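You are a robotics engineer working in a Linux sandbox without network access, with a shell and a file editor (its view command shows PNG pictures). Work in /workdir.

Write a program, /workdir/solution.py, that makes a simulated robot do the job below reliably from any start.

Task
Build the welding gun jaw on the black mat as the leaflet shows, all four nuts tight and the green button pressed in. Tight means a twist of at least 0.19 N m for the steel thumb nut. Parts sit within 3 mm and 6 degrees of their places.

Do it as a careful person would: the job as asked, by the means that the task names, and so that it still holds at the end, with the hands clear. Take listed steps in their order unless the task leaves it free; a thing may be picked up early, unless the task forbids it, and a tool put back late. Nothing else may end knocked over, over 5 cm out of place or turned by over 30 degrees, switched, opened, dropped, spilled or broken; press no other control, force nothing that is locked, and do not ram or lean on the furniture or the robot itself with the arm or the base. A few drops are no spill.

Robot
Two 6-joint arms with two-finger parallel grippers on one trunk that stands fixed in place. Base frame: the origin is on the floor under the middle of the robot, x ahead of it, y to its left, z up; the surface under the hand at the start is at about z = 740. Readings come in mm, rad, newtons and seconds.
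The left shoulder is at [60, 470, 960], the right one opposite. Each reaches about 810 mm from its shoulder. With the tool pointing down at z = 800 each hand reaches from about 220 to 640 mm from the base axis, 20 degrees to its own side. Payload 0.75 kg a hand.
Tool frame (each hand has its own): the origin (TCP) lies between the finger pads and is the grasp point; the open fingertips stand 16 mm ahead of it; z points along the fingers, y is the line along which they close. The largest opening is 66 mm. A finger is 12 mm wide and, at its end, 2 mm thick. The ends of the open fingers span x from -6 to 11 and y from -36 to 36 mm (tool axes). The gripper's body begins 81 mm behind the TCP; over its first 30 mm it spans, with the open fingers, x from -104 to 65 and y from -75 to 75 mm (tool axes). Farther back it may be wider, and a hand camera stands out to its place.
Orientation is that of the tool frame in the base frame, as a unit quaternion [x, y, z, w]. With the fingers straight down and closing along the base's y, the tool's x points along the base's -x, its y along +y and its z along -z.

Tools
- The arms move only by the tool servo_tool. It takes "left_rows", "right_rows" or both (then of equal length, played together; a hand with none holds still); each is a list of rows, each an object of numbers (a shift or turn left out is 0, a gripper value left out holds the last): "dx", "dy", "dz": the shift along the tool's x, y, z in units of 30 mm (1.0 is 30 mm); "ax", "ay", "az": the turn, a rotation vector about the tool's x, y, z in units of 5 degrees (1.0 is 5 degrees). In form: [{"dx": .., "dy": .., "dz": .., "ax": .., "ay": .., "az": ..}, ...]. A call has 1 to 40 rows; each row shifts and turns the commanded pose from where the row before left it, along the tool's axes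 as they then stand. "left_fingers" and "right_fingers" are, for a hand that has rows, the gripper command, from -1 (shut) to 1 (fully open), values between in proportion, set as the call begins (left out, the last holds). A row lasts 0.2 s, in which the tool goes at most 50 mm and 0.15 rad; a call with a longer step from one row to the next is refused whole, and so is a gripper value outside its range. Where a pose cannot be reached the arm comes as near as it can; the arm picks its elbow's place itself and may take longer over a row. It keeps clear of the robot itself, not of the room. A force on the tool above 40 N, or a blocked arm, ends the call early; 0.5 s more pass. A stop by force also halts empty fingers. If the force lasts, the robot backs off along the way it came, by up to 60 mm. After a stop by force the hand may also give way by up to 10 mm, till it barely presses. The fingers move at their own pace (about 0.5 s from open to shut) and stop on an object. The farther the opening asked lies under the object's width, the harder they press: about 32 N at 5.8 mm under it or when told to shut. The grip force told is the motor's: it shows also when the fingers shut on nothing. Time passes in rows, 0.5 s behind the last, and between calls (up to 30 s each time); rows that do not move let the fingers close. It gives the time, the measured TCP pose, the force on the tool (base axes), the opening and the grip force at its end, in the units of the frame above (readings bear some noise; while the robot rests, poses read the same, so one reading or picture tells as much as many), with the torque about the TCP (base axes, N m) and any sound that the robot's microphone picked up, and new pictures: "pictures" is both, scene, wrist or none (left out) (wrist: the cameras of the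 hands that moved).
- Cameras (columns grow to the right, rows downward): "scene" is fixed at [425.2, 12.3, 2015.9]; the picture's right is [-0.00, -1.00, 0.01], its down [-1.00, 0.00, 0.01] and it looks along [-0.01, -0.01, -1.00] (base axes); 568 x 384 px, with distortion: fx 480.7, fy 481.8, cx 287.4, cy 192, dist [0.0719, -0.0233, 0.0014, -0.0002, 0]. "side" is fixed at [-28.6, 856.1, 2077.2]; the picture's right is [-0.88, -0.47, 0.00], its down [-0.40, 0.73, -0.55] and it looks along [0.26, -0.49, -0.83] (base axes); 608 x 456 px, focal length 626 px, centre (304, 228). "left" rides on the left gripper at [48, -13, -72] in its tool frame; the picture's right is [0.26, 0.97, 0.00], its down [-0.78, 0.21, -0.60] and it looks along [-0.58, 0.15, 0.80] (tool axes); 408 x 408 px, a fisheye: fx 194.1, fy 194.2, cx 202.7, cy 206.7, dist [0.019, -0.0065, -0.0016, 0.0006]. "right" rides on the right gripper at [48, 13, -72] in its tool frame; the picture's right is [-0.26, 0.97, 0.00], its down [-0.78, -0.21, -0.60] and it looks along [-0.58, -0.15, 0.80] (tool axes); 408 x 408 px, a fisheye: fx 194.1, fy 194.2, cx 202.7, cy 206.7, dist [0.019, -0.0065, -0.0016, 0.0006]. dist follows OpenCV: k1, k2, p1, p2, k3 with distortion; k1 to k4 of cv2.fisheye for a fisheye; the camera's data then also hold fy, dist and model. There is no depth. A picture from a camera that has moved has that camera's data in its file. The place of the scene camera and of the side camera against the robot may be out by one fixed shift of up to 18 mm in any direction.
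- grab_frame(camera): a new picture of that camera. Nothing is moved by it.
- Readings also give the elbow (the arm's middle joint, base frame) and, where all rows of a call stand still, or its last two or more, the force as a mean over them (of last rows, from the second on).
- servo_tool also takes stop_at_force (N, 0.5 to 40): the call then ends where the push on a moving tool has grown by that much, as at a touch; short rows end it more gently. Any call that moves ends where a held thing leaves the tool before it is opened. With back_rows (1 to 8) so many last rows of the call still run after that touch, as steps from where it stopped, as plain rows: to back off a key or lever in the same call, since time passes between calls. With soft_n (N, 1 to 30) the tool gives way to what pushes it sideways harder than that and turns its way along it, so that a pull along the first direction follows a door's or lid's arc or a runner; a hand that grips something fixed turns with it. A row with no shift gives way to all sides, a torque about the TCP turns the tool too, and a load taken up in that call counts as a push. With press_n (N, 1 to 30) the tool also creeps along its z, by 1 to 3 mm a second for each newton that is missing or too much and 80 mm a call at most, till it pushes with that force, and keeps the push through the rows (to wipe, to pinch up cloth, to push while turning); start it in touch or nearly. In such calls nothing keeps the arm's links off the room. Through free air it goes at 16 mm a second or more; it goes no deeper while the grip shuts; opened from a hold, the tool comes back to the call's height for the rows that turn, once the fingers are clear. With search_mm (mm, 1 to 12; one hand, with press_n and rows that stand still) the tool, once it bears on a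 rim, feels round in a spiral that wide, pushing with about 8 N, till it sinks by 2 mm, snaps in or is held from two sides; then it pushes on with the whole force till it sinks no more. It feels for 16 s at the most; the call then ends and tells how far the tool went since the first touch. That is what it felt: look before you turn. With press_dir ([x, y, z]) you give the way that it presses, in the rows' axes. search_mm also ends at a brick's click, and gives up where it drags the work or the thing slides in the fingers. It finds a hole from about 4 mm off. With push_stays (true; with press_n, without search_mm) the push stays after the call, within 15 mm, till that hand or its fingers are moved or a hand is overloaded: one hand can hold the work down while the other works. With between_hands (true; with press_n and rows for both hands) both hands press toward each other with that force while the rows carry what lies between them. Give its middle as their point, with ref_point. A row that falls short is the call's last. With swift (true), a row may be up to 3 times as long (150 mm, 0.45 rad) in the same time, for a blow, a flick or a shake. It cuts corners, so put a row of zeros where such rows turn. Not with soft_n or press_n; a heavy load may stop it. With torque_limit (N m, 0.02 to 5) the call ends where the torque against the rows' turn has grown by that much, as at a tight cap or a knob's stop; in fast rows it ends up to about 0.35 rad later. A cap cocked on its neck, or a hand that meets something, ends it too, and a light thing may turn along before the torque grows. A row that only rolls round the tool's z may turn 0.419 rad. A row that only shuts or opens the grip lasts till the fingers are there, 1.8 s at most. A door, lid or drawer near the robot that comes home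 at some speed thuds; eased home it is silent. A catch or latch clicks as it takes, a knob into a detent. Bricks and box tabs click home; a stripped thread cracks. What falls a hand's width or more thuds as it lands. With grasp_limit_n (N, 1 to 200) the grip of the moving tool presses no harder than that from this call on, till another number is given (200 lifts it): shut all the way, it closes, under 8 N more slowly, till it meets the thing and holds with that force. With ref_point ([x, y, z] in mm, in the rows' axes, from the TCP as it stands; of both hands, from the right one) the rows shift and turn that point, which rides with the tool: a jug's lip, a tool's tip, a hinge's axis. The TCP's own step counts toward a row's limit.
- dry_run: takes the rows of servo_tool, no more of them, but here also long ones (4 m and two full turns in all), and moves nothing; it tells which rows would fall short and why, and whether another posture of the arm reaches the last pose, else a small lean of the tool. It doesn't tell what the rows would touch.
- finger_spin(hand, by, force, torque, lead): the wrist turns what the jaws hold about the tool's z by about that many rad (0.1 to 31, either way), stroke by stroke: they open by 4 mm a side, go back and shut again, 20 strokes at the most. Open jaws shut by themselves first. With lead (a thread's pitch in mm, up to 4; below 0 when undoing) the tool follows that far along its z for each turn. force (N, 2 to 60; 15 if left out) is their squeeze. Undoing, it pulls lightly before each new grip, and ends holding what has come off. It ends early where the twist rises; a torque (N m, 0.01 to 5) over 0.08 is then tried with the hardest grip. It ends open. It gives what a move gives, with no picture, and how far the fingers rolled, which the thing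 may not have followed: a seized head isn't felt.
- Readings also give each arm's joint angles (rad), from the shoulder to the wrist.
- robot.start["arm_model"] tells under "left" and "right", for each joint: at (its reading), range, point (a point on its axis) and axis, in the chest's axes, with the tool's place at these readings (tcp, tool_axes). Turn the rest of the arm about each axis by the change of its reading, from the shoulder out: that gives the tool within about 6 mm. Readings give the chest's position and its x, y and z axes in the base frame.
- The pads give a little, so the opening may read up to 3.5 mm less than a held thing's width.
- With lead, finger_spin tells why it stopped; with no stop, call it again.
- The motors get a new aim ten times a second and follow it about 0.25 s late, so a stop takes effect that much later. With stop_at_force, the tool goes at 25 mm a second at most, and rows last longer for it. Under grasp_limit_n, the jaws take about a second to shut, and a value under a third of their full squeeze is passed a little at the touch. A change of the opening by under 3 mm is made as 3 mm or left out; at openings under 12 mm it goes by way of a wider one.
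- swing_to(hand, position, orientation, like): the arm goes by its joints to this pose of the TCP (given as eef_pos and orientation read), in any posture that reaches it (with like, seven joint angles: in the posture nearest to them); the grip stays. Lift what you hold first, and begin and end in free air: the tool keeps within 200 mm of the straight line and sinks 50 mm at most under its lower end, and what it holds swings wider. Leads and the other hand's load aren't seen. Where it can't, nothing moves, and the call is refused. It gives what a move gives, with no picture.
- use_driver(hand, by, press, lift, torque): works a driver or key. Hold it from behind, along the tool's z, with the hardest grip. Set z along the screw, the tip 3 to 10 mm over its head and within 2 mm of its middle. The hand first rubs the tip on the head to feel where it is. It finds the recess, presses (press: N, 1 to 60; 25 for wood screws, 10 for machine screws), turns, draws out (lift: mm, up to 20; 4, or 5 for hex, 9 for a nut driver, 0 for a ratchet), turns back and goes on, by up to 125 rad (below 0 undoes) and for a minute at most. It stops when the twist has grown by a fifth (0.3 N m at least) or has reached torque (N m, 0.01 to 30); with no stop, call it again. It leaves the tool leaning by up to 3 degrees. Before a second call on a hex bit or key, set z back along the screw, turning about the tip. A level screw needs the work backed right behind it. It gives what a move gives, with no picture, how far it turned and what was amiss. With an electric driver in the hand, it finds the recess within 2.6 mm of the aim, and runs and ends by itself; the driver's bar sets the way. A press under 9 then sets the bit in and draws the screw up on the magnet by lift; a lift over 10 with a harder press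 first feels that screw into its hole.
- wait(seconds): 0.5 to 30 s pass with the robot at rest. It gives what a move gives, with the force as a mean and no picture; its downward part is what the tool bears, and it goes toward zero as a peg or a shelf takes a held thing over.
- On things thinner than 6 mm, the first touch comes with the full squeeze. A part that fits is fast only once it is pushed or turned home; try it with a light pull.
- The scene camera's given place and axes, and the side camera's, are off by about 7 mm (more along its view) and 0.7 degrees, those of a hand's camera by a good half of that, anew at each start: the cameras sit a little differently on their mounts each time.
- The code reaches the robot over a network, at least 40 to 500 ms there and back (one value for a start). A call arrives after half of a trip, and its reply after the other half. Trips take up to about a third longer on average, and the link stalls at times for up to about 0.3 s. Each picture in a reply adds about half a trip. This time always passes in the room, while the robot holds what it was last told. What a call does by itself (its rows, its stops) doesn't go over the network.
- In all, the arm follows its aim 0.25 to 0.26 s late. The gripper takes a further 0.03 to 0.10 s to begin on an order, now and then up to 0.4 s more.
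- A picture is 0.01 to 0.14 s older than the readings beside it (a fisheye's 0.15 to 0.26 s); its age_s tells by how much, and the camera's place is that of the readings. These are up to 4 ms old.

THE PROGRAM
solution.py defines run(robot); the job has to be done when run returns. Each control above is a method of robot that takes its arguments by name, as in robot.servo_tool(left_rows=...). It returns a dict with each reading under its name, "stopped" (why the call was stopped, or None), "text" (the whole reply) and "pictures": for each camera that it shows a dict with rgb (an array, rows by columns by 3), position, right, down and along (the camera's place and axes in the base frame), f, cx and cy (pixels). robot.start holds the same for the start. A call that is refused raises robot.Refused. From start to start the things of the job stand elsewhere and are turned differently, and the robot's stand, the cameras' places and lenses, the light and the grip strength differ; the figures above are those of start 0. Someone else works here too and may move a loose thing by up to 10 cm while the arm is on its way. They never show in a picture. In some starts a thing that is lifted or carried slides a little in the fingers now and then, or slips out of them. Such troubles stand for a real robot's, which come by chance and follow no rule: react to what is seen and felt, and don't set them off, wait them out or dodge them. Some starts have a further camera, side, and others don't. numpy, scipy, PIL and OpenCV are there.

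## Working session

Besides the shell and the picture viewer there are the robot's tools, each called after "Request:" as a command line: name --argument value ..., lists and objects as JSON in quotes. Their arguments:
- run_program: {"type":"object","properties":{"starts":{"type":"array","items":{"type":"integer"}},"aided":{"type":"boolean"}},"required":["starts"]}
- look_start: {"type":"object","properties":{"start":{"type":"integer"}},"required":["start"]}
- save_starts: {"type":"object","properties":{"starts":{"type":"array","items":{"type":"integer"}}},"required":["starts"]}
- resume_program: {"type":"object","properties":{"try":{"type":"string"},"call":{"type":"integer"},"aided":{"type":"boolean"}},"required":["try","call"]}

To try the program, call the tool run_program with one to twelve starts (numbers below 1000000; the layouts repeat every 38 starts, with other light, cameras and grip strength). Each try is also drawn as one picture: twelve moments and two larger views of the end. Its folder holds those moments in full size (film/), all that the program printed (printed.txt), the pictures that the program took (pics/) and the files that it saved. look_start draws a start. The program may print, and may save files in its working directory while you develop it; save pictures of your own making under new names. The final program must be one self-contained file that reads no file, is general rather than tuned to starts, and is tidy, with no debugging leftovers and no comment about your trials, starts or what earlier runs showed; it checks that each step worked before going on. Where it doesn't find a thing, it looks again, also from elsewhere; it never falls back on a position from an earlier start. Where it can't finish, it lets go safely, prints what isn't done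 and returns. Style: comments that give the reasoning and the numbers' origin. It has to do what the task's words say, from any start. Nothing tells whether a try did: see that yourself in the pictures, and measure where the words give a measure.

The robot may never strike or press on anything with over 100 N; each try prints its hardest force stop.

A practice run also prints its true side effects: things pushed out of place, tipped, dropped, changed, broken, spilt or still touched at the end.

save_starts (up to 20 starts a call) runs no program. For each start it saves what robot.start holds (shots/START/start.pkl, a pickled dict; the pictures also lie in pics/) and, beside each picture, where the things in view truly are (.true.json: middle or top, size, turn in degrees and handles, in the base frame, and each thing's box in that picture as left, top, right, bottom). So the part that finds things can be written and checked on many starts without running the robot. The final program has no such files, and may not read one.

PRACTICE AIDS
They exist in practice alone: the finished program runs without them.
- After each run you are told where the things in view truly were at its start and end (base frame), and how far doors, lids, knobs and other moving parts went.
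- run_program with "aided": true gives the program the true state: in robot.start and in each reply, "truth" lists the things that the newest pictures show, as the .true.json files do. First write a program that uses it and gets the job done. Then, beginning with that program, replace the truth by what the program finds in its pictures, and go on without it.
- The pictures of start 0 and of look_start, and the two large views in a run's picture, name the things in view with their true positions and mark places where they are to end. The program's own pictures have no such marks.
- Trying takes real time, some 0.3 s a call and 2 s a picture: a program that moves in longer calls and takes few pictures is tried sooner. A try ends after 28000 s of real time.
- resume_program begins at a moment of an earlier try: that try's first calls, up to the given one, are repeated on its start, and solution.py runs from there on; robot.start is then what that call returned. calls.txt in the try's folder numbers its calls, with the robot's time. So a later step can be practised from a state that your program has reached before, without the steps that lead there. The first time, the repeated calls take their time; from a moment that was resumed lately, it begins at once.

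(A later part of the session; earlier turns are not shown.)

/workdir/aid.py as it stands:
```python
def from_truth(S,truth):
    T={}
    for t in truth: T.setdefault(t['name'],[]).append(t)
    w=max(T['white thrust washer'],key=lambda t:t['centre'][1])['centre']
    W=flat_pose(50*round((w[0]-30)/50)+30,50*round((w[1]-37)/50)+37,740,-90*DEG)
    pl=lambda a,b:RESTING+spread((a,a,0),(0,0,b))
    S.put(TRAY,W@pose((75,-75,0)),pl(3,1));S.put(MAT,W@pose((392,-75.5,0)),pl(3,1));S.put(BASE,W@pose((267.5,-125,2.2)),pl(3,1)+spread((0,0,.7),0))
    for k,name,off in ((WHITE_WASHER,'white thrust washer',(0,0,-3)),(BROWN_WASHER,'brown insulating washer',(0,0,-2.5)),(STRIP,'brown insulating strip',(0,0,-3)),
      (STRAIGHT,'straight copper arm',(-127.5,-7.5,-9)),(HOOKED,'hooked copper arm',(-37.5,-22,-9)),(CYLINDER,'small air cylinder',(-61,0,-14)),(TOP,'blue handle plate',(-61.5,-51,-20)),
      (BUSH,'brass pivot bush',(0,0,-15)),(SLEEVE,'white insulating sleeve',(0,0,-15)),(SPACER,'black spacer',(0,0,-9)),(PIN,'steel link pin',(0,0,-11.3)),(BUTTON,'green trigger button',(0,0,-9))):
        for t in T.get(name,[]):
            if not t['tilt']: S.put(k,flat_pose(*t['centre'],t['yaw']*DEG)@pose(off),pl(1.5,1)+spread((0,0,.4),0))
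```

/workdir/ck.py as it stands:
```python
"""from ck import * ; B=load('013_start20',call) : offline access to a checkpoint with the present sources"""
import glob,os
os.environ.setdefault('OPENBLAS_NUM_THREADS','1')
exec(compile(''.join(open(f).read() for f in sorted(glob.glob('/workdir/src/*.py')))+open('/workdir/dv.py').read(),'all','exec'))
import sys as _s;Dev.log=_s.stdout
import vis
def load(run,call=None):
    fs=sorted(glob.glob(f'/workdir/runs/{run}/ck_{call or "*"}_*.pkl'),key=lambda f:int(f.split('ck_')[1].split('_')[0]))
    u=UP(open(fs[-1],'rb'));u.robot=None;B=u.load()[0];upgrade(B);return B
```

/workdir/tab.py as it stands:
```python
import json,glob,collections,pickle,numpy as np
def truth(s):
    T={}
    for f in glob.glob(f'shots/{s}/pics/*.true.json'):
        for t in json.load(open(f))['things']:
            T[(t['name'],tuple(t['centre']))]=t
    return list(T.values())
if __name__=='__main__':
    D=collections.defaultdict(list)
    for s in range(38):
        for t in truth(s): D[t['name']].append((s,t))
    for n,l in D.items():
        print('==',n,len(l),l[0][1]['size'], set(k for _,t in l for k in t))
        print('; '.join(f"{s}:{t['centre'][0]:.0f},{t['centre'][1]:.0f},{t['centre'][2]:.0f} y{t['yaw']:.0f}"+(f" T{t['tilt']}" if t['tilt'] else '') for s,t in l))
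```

```bash
cd /workdir && ls && cat mk.py && cat dv.py && cat x4.py
```

```text
a.txt
aid.py
b.txt
built.py
bundle.pkl
bundle.py
bundle2.pkl
cf_0.pkl
ck.py
dev.py
dv.py
e1.py
e2.py
e3.py
e4.py
e5.py
e6.py
e7.py
e8.py
e9.py
ed.py
exp_base.py
fing.pkl
fing.py
fing2.pkl
guard_s.pkl
half.py
kin.py
lay0.pkl
lay11.pkl
lay7.pkl
lay9.pkl
lg.sh
mk.py
mo.py
models_dev.py
o1.txt
o2.txt
pics
rows.pkl
runs
s1.txt
s2.txt
shots
sim.py
sim_e8.txt
solution.py
src
src_bak1
src_bak2
src_bak3
src_bak4
src_bak5
src_bak6
src_bak7
src_bak8
start0
t1.py
t10.py
t11.py
t12.py
t13.py
t14.py
t15.py
t16.py
t17.py
t18.py
t19.py
t2.py
t20.py
t21.py
t22.py
t23.py
t24.py
t25.py
t26.py
t27.py
t28.py
t29.py
t3.py
t30.py
t31.py
t32.py
t33.py
t34.py
t35.py
t36.py
t4.py
t40.py
t41.py
t42.py
t43.py
t44.py
t45.py
t46.py
t47.py
t48.py
t49.py
t5.py
t50.py
t6.py
t60.py
t61.py
t62.py
t63.py
t64.py
t65.py
t66.py
t7.py
t8.py
t9.py
tab.py
top.txt
tr.sh
upto.py
v
vis.py
x1.py
x10.py
x11.py
x12.py
x2.py
x3.py
x4.py
x5.py
x6.py
x7.py
x8.py
x9.py
xl.py
"""python3 mk.py exp_file  -> solution.py = src/* + exp_file"""
import glob,sys,runpy
src=''.join(open(f).read() for f in sorted(glob.glob('/workdir/src/*.py')))
for f in sys.argv[1:]: src+='\n\n'+open(f).read()
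open('/workdir/solution.py','w').write(src)
runpy.run_path('/workdir/solution.py')['run'];print('built')
# dev harness: logs, overlays, checkpoints for resume
import pickle,time,os,re,sys,traceback,glob,copyreg
np.set_printoptions(precision=2,suppress=True,linewidth=170)
KINDS={k.name:k for k in list(globals().values()) if isinstance(k,Kind)}
class Dev:
    calls=0;n=0;B=None;log=None;t=0;t0=time.time();limit=3800;upto=-1
def say(*a):
    if Dev.log is None: Dev.log=open('log.txt','w')
    print(f'[{Dev.calls} {Dev.t:.0f}s]',*a,file=Dev.log,flush=True)
def extra(r): return ' | '.join(l for l in r['text'].split('\n') if not re.match(r'(left|right|chest|time)[_ :]',l))
def d6(v): return np.r_[v[:3],v[3:]/DEG]
class Abort(Exception): pass
class Counted:
    def __init__(s,r): s.r=r;s.start=r.start;s.Refused=r.Refused
    def __getattr__(s,n):
        def f(**k):
            if Dev.t>Dev.limit or Dev.t>1100+110*sum(x.done for x in Dev.B.seats)+150*sum(x.done for x in Dev.B.seats[15:]) or Dev.upto>0 and Dev.B.seats[Dev.upto].done if Dev.B else 0: raise Abort('time')
            if n!='dry_run': Dev.calls+=1
            r=getattr(s.r,n)(**k);Dev.t=r.get('time',Dev.t)
            if extra(r) and not re.match('stops so far: [0-9]+$',extra(r)) or r.get('stopped'): say('   REPLY',n,r.get('stopped'),extra(r)[:400])
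            return r
        return f
class PK(pickle.Pickler):
    def persistent_id(s,o):
        if isinstance(o,Kind) and o.name in KINDS: return('k',o.name)
        if isinstance(o,Shape):
            for k in KINDS.values():
                if k.shape is o: return('s',k.name)
        if isinstance(o,Counted): return('r',0)
        if isinstance(o,type) and globals().get(o.__name__) is o and o.__module__==Kind.__module__: return('c',o.__name__)
        if o is Tool.Errors: return('e',0)
class UP(pickle.Unpickler):
    def persistent_load(s,p):
        return {'k':lambda:KINDS[p[1]],'s':lambda:KINDS[p[1]].shape,'r':lambda:s.robot,'c':lambda:globals()[p[1]],'e':lambda:Tool.Errors}[p[0]]()
def checkpoint(B,tag=''):
    for a in B.arms: a.reply={k:v for k,v in a.reply.items() if k!='pictures'}
    B.scene.answers=None
    PK(open(f'ck_{Dev.calls}_{Dev.t:.1f}.pkl','wb')).dump((B,Dev.calls,[[round(x,3) for x in B.last['%s_joint angles'%h]] for h in('left','right')] if hasattr(B,'last') else None));tag and say('CHECKPOINT',tag)
def restore(robot):
    t=robot.start['time']
    if t<1: return None
    fs=sorted(glob.glob(f'/workdir/runs/*/ck_*_{t:.1f}.pkl'),key=os.path.getmtime)
    if not fs:
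        fs=sorted(glob.glob(f'/workdir/runs/*/ck_*.pkl'),key=lambda f:abs(float(f[:-4].split('_')[-1])-t))[:6]
    best=None
    for f in fs:
        u=UP(open(f,'rb'));u.robot=robot;B,c,_=u.load();e=sum(abs(a.angles(robot.start)-a.q).sum() for a in B.arms)
        if best is None or e<=best[0]: best=(e,B,c,f)
    e,B,Dev.calls,f=best;say('restored',f,e)
    upgrade(B)
    for a in B.arms: a.read(robot.start)
    return B
def overlay(S,v,tag=''):
    im=cv2.resize(v.rgb,None,fx=2,fy=2,interpolation=cv2.INTER_CUBIC)
    for _,t,L in S.sightings(v,S.things,least=1):
        for p in v.pixels(L['points'])[::2]: cv2.circle(im,tuple(np.round(((p+.5)*2-.5)*4).astype(int)),3,(0,255,0) if t is v.arm.held else (255,0,255),-1,cv2.LINE_AA,2)
    cv2.imwrite(f'o{Dev.n:03d}.jpg',im[...,::-1],[cv2.IMWRITE_JPEG_QUALITY,80]);Dev.n+=1
def spy(cls,name,after=None,before=None):
    f=getattr(cls,name)
    def g(self,*a,**k):
        if before: before(self,*a,**k)
        t=time.process_time();r=f(self,*a,**k)
        if after: after(self,r,time.process_time()-t,*a,**k)
        return r
    setattr(cls,name,g)
def _look(s,v,dt,arm,unsure=None):
    m=v.steadied;say(f'   o{Dev.n} {arm.side[0]}',m and f'{m.share():.2f} s{m.surprise():.1f} n{len(m.sightings)}',f'F{arm.force} w{arm.width:.1f} z{arm.T[2,3]:.0f}',f'cpu{dt:.1f}');overlay(s.scene,v)
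spy(Hands,'look',_look)
spy(Finder,'identify',lambda s,r,dt,*a,**k:setattr(s,'answers',r))
spy(Hands,'track',lambda s,r,dt,t,*a,**k:(r<.7) and say(f'   track {t.kind.name} {r:.2f}'))
def _plan(s,r,dt,goals,between=(),grips=None,arms=None,grace=0):
    if not r: return say(f'  plan NONE cpu{dt:.1f}')
    f=lambda e:f"tilt {np.arccos(-e['tool'][2,2])/DEG:.0f} q6 {r['arm'].tool.solve(e['tool'])[5]/DEG:.0f} open {e['opening']:.0f} rise {e['rise']:.1f} {[b.kind.name for b in e['blockers']] or ''}" if e else ''
    say(f"  plan {r['arm'].side} g{grace} cost {r['cost']:.2f} {f(r['start'])} -> {'GOAL' if r['stop'] in goals else 'spot'} {r['stop'].T[:3,3].round()} {f(r['end'])} cpu{dt:.1f}")
spy(Planner,'plan',_plan)
spy(Finder,'confirm',lambda s,r,dt,t:say('  confirm',t.kind.name,r,t.middle.round(),[(k.name.split()[1],round(float(m)),round(float(sh),2),round(np.arccos(T[2,2])/DEG)) for m,sh,k,T in s.answers],f'cpu{dt:.1f}'))
spy(Hands,'take_hold',lambda s,r,dt,a,t:say(f'  hold w{a.width:.1f} mid',apply(t.local,t.shape.middle)))
def _follow(s,r,dt,path,*a,**k):
    if len(path) and s.aim is not None: Dev.moves.append(dict(side=s.side,path=np.array(path),q=s.q,cmd=s.tool.solve(s.aim),lean=s.lean.copy(),f=s.force,free=k.get('free',True),held=s.held and s.held.kind.name,call=Dev.calls,learned=s.learned+s.droop))
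Dev.moves=[]
spy(Arm,'follow',_follow)
spy(Hands,'search',lambda s,r,dt,*a:say('  found',[t.middle.round() for t in s.scene.all(a[0])]),lambda s,k,near=None:say('  SEARCH',k.name,near))
def _take(s,v,dt,arm,pic):
    if Dev.survey is not None: Dev.survey.append((arm.side,dict({k:x for k,x in arm.reply.items() if k!='truth'},pictures={arm.side:pic})))
Dev.survey=None
spy(Scene,'take',_take)
def _surveyed(B,r,dt):
    pickle.dump(dict(start={k:v for k,v in B.arms[0].robot.start.items()},log=Dev.survey),open('survey.pkl','wb'));Dev.survey=None
spy(Builder,'survey',_surveyed,lambda B:setattr(Dev,'survey',[]))
def _cf(s,t):
    Dev.cf+=1
    if Dev.cf<12: s.answers=None;PK(open(f'cf_{Dev.calls}.pkl','wb')).dump((s,t))
Dev.cf=0
spy(Finder,'confirm',None,_cf)
def start(robot):
    robot=Counted(robot);Dev.B=B=restore(robot) or Builder(robot);return B
def run(robot):
    try: main(robot)
    except Exception: say(traceback.format_exc());print(traceback.format_exc()[-200:]);Dev.B and checkpoint(Dev.B,'fail')
    pickle.dump(Dev.moves,open('moves.pkl','wb'))
def truths(B,arm=None,names=None):
    out=[]
    for a in [B.busy or B.arms[0]]:
        for t in a.reply.get('truth') or []:
            if isinstance(t,dict) and norm((np.array(t['centre'])-B.base.middle)[:2])<170 and t not in out: out.append(t)
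    for t in out:
        if names is None or names in t['name']: say('    TRUE',t['name'],apply(inverse(B.base.T),t['centre']).round(1),'yaw',t['yaw'],'tilt',t['tilt'],'foot/top',np.array(t['foot_top_z'])-742.3)

def upgrade(B):
    B.__dict__.setdefault('misses',{});B.__dict__.setdefault('swivels',0);[t.__dict__.setdefault('legs',0) for t in B.scene.things];[(a.__dict__.setdefault('tried',[]),a.__dict__.setdefault('source',None)) for a in B.arms]
    for a in B.arms: a.tool.__dict__.setdefault('payload',0.);a.__dict__.setdefault('held_width',a.width);a.__dict__.setdefault('calibrated',True)
    B.scene.__dict__.setdefault('vacant',[]);B.scene.__dict__.setdefault('phantoms',[]);[t.__dict__.setdefault('missed',0) for t in B.scene.things];B.scene.__dict__.setdefault('ghosts',[]);[t.__dict__.setdefault('doubtful',False) for t in B.scene.things];B.__dict__.setdefault('lost',[]);B.__dict__.setdefault('found_at',flat_pose(125,50,2.6,np.pi));B.__dict__.setdefault('upset',False)
    for old,new in zip(B.seats,leaflet_steps()):
        keep=dict(thing=old.thing,done=getattr(old,'done',old.thing is not None),place=getattr(old,'place',old.T),twist=getattr(old,'twist',0));old.__dict__.clear();old.__dict__.update(new.__dict__);old.__dict__.update(keep)
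    B.seats[7].on=B.seats[6];B.seats[8].on=B.seats[5]
def _check(s,r,dt,seat,*a):
    t=seat.thing;say('  RESULT',apply(t.local,t.shape.middle)-apply(seat.place,t.shape.middle),'z',t.local[2,3].round(1),'tilt',(np.arccos(min(1,abs(t.local[2,2])))/DEG).round(1),'base',s.base.T[:2,3],round(heading(s.base.T)/DEG,1))
    truths(s,names=seat.kind.name.split()[-1] if seat.kind not in(STRAIGHT,HOOKED) else seat.kind.name.split()[0])
spy(Builder,'check',_check)
def _tr(self,*a): say('  TROUBLE',*a);Exception.__init__(self,*a)
Trouble.__init__=_tr
def _work(s,seat):
    if Dev.seat is not seat or seat.thing and seat.home: checkpoint(s);say('SEAT',s.seats.index(seat),seat.kind.name,f'wall {time.time()-Dev.t0:.0f} cpu {time.process_time():.0f}')
    Dev.seat=seat
Dev.seat=None
spy(Builder,'work_at',None,_work)
spy(Builder,'slide',lambda s,r,dt,h,g,w:say('  slide',r,d6(gap(s.base.T,s.scene.one(MAT).T@g))),lambda s,h,g,w:(checkpoint(s),say('SLIDE',d6(gap(s.base.T,s.scene.one(MAT).T@g)))))
spy(Builder,'workplace',lambda s,r,dt,h:say('  workplace',d6(gap(s.base.T,r)),f'cpu{dt:.1f}'))
spy(Builder,'make_room',lambda s,r,dt:say('  make_room',r,f'cpu{dt:.1f}'))
spy(Builder,'survey',lambda B,r,dt:say([(t.kind.name.split()[-1],t.middle.round().astype(int).tolist()) for t in B.scene.things],'LACK',[k.name for k in B.scene.lacking(MOVABLE)]))
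spy(Fitting,'look',lambda s,r,dt,*a:say(f'     gate {s.gate} h {s.height:.1f} miss',d6(s.miss)[[0,1,3,4,5]]))
spy(Fitting,'wobble',None,lambda s,h:say('     wobble'))
def allnuts(B,arm):
    out={}
    for t in arm.reply.get('truth') or []:
        if 'nut' in t['name'] and t['centre'][2]>780:
            p=apply(inverse(B.base.T),t['centre']);out[min(STUDS,key=lambda k:norm(p[:2]-STUDS[k]))]=(int(t['yaw']),int(t['foot_top_z'][0]))
        if 'handle' in t['name']: out['top']=(int(t['yaw']),t['tilt'],t['foot_top_z'])
    return dict(sorted(out.items())) or ''
spy(Hands,'lift',None,lambda s,a,h:a.held and a.tool.payload and say(f'  lift strain {a.tool.strain(a.T,a.tool.payload):.1f} loads {a.tool.loads(a.q)[1]:.1f} at',a.T[:3,3].round()))
spy(Screwing,'longest_stroke',lambda s,r,dt,g:r and say('  stroke',r[0].side,'lean',round(np.arcsin(r[1][0,2])/DEG),'arc',round((r[2][0]-r[2][-1])/DEG),f'cpu{dt:.1f}'))
spy(Screwing,'take_up',lambda s,r,dt,t,w:say(f'   foot {s.foot-s.seat.home:.1f} miss',gap(s.tool(t,s.foot),s.arm.T)[:3].round(1),'base',s.base.T[:2,3].round(1),round(heading(s.base.T)/DEG,1)))
_tw=Screwing.twists
def _twists(s,turns,steps):
    out=[]
    try:
        for t in _tw(s,turns,steps): out.append(round(float(t),2));yield t
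    finally: say(f'   made {(turns[0]-s.turn)/DEG:.0f} M{out} F{s.arm.force} w{s.arm.width}')
Screwing.twists=_twists
spy(Builder,'find_work',lambda s,r,dt:say('  WORK at',s.base.T[:2,3].round(1),round(heading(s.base.T)/DEG,1),f'cpu{dt:.1f}'))
spy(Hands,'bring',lambda s,r,dt,a,st:r or say('  BRING failed'))
spy(Screwing,'tighten',lambda s,r,dt:say(f'  TIGHT {r:.2f} foot {s.foot-s.seat.home:.1f}'))
spy(Screwing,'look',lambda s,r,dt:allnuts(s.builder,s.arm) and say('    TRUE',allnuts(s.builder,s.arm)))
spy(Builder,'square_up',lambda s,r,dt:(say('  SQUARE',r,'lever',apply(s.scene.one(HOOKED).local,(0,50,6)),'yaw',round(heading(s.scene.one(HOOKED).local)/DEG,1),'cyl',round(heading(s.scene.one(CYLINDER).local)/DEG,1)),truths(s,names='hooked'),truths(s,names='cylinder')))
def main(robot):
    B=start(robot);t=time.process_time()
    try: B.build()
    except Trouble as e: B.upset=True;say('GAVE UP',e);print('gave up',e);checkpoint(B,'fail')
    B.lost=[];B.leave();say('DONE',B.undone(),'cpu',time.process_time()-t);print('end',round(Dev.t),B.undone()[:3],[round(s.twist,2) for s in B.seats[15:19]])
```

```bash
cd /workdir && cat upto.py half.py && echo "Dev.upto=1" > one.py && python3 mk.py dv.py x4.py one.py && cat sim.py | head -70
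```

```text
Dev.upto=11
Dev.upto=14
built
"""offline planning test on the true layouts: python3 sim.py seed layouts.."""
from ck import *
import tab
class Fake:
    def __init__(s,n): s.start=pickle.load(open(f'/workdir/shots/{n}/start.pkl','rb'))
import io;Dev.log=io.StringIO()
exec(open('aid.py').read())
F=Fake(0)
NAME={BUSH:'brass pivot bush',SLEEVE:'white insulating sleeve',SPACER:'black spacer',PIN:'steel link pin',BUTTON:'green trigger button'}
def real(s):
    fs=sorted(glob.glob(f'/workdir/runs/03[89]_start{s}/ck_*'))[-1:] or sorted(glob.glob(f'/workdir/runs/04[0-9]_start{s}/ck_*'),key=lambda f:int(f.split('ck_')[1].split('_')[0]))[:1]
    if not fs: return None
    u=UP(open(fs[0],'rb'));u.robot=None;B=u.load()[0];upgrade(B);B.seats=leaflet_steps();return B
def make(s,seed):
    rng=np.random.default_rng(seed*100+s);B=real(s) if seed%2==0 else None
    if B:
        if s==31: c=B.scene.one(CYLINDER);c.local=CYLINDER.resting(rot(Z*heading(c.T)),*c.middle[:2],740)
        S=B.scene;x0=B.base.T[0,3]-205;y0=B.base.T[1,3];return fill(B,S,rng,x0,y0)
    B=Builder(F);S=B.scene;T=tab.truth(s);from_truth(S,T)
    base=B.base.T;x0=base[0,3]-205;y0=base[1,3]
    S.bench=np.array([(max(x0,165),y0-700,740),(x0+640,y0-700,740),(x0+640,y0+560,740),(max(x0,165),y0+560,740)],float)
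    S.put(LEAFLET,shifted(base@flat_pose(105,240,0),-2.2*Z),RESTING)
    st=S.all(STRIP)
    if len(st)==2: S.put(RACK,flat_pose(*(st[0].middle+st[1].middle)[:2]/2,740,heading(st[0].T)),RESTING)
    for t in T:
        if t['tilt']:
            k={v:k for k,v in NAME.items()}.get(t['name']) or {'small air cylinder':CYLINDER,'brown insulating strip':STRIP}[t['name']]
            R=rot(Z*(rng.uniform(0,6.3) if k.profile else t['yaw']*DEG))@(rot(Y*t['tilt']*DEG) if k.profile else np.eye(3))
            S.put(k,k.resting(R,*t['centre'][:2],max(t['foot_top_z'][0],740)),RESTING)
    return fill(B,S,rng,x0,y0)
def fill(B,S,rng,x0,y0):
    for k in S.lacking(MOVABLE):
        while 1:
            p=np.array([rng.uniform(x0+20,x0+430),rng.uniform(y0-130,y0+400),740]);G=Ground(S.things)
            pts=p+np.vstack([[0,0,0],13*circle(Z,8)]);h=G.under(pts,0)
            if h.max()-h.min()<1 and h.max()<760 and abs(h.max()-742)>1 and abs(h.max()-750)>1.5 and norm(p[:2]-(60,470))<760: break
        R=k.rests[rng.choice(len(k.rests),p=[.6,.1,.2,.1])] if k is NUT else np.eye(3)
        S.put(k,k.resting(rot(Z*rng.uniform(0,6.3))@R,*p[:2],h.max()),RESTING)
    for t in S.all(*MOVABLE): t.local=shifted(t.local,rng.normal(size=3)*(1,1,.5))
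    return B,rng
def play(s,seed,verbose=False):
    B,rng=make(s,seed);S=B.scene;out=[];t0=time.time()
    for i,seat in enumerate(B.seats):
        if seat.kind is STRAIGHT:
            p=B.workplace(B.seats[4].thing)
            def _carry(thing):
                try: leg,h=B.next_leg(thing,None)
                except Trouble: out.append('**NOROOM**');raise
                out.append(f'room:{thing.kind.name.split()[1]}');thing.local=shifted(leg['end']['part'],rng.normal(size=3)*(3,3,.5))
            B.carry=_carry;S.ghosts=B.outlook(p)
            try:
                for _ in range(9):
                    if B.make_room(): break
            except Trouble: pass
            del B.carry
            d=gap(B.base.T,p)
            if norm(d)>1e-3:
                ok=B.slide_leg(B.seats[4].thing,p)
                out.append(f"slide{d[0]:.0f},{d[1]:.0f},{d[5]/DEG:.0f}{ok['arm'].side[0] if ok else ' **NOSLIDE**'}");home=B.base.T;B.base.local=p
        notes=[]
        for n in range(8):
            thing=min((t for t in S.all(seat.kind) if not t.built),key=lambda t:norm(t.middle-B.base.middle));st=seat
            try:
                while 1:
                    leg,h=B.next_leg(thing,st)
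                    if not h: break
                    thing,st=h,None
            except Trouble as e:
                notes.append(f'**NONE {thing.kind.name} {thing.middle.round().astype(int).tolist()} y{heading(thing.T)/DEG:.0f} t{np.arccos(thing.T[2,2])/DEG:.0f}**')
                if verbose: return B,thing,st
```

Request:
run_program --starts '[25]' --aided true

```text
start 25: the program ran to its end; ended at 551 s after 138 calls; force stops 0; side effects: none; picture: runs/046_start25/film.png
truly, at the start (base frame, mm): brown insulating strip middle [255.0, -205.0, 755.0], turned -105.0 degrees; white insulating sleeve middle [484.0, 547.0, 755.0], turned -59.0 degrees; white thrust washer middle [531.0, 432.0, 769.0], turned -90.0 degrees; brown insulating washer middle [531.0, 282.0, 768.0], turned -90.0 degrees; brown insulating strip middle [311.0, -220.0, 755.0], turned -105.0 degrees; white insulating sleeve middle [562.0, 101.0, 755.0], turned -31.0 degrees; white thrust washer middle [531.0, 357.0, 769.0], turned -90.0 degrees; brown insulating washer middle [476.0, 282.0, 768.0], turned -90.0 degrees; straight copper arm middle [293.0, 45.0, 749.0], turned -90.0 degrees; brass pivot bush middle [484.0, 228.0, 751.0], turned 179.0 degrees; hooked copper arm middle [265.0, 377.0, 749.0], turned -89.0 degrees; small air cylinder middle [386.0, -299.0, 754.0], turned -80.0 degrees; steel link pin middle [459.0, 504.0, 751.0], turned 73.0 degrees; black spacer middle [341.0, 176.0, 749.0], turned -54.0 degrees; blue handle plate middle [526.0, -319.0, 760.0], turned 82.0 degrees; green trigger button middle [347.0, 519.0, 749.0], turned 18.0 degrees
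truly, at the end (base frame, mm): brown insulating strip middle [255.0, -205.0, 755.0], turned -105.0 degrees; white insulating sleeve middle [484.0, 547.0, 755.0], turned -59.0 degrees; white thrust washer middle [531.0, 432.0, 769.0], turned -90.0 degrees; brown insulating washer middle [531.0, 282.0, 768.0], turned -90.0 degrees; brown insulating strip middle [311.0, -220.0, 755.0], turned -105.0 degrees; white insulating sleeve middle [405.0, 170.0, 766.0], turned 14.0 degrees; white thrust washer middle [531.0, 357.0, 769.0], turned -90.0 degrees; brown insulating washer middle [476.0, 282.0, 768.0], turned -90.0 degrees; straight copper arm middle [293.0, 45.0, 749.0], turned -90.0 degrees; brass pivot bush middle [455.0, 50.0, 766.0], turned -15.0 degrees; hooked copper arm middle [265.0, 377.0, 749.0], turned -89.0 degrees; small air cylinder middle [386.0, -299.0, 754.0], turned -80.0 degrees; steel link pin middle [459.0, 504.0, 751.0], turned 73.0 degrees; black spacer middle [341.0, 176.0, 749.0], turned -54.0 degrees; blue handle plate middle [526.0, -319.0, 760.0], turned 82.0 degrees; green trigger button middle [347.0, 519.0, 749.0], turned 18.0 degrees
                                                                                                                                                             ^^^^^^^^^^^^^^^^^^^
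<run_path>.Abort: time
```

```bash
cd /workdir && (timeout 560 python3 sim.py 2 1 3 4 9 10 13 > s1.txt 2>&1 & timeout 560 python3 sim.py 2 19 21 25 28 32 37 > s2.txt 2>&1; wait); cat s1.txt s2.txt | cut -c1-420
```

```text
1 [357  88] slide-45,15,0l 6arm:clear nut,clear nut,via 14s
3 [369 201] 4str:via slide-30,30,0l 5arm:clear nut,via 6arm:clear nut,via 8str:via 9cyl:via 12pla:via 19s
4 [462 -51] 0bus:via 3was:l45g1.5 4str:r37 slide-45,-120,0r 6arm:clear nut,via 7was:via 10spa:l45 11pin:via 14was:l53 15nut:via,r37 16nut:via 17nut:via 18nut:via,arc82 19but:via 38s
9 [454 -81] 0bus:via 2sle:l38 3was:viag1.5 4str:r37 slide-58,-146,12r 6arm:via 7was:via 10spa:via 11pin:via 14was:viag1.5 16nut:via 17nut:via,r37 18nut:via,arc97 19but:via 36s
10 [363  85] slide-45,15,0l 6arm:clear nut,via 8str:r0g1.5 15nut:via 17s
13 [438 253] 2sle:via,l37 4str:via room:nut room:nut slide-16,39,-12l 8str:via 9cyl:via 12pla:via 18nut:via,l38 27s
19 [477 264] 0bus:l45 1sle:via 2sle:l37 4str:via slide-30,45,0l 8str:via 9cyl:via 10spa:l37 12pla:via 16nut:via 17nut:arc105 30s
21 [410 153] 1sle:via,l37 4str:via slide-45,30,0l 6arm:clear nut 9cyl:via 12pla:via 15nut:via,l37 17nut:arc90 30s
25 [377 204] 0bus:via,l38 4str:via slide-30,30,0l 6arm:clear nut,via 8str:via 9cyl:via,via,via 12pla:via 15nut:via 16nut:l38 17nut:via,l38 49s
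28 [366 121] 1sle:via 2sle:l37 room:nut slide-45,-0,0l 6arm:clear nut,via 9cyl:via 12pla:via 24s
32 [411 168] 0bus:via,l38 4str:r37 room:nut room:nut slide-45,45,0l 9cyl:via 12pla:via 17nut:arc97 29s
37 [407 222] 4str:via 6arm:via 8str:via 9cyl:via,via 10spa:clear nut,l38 12pla:via 26s
```

```bash
cd /workdir && python3 mk.py dv.py x4.py
```

```text
built
```

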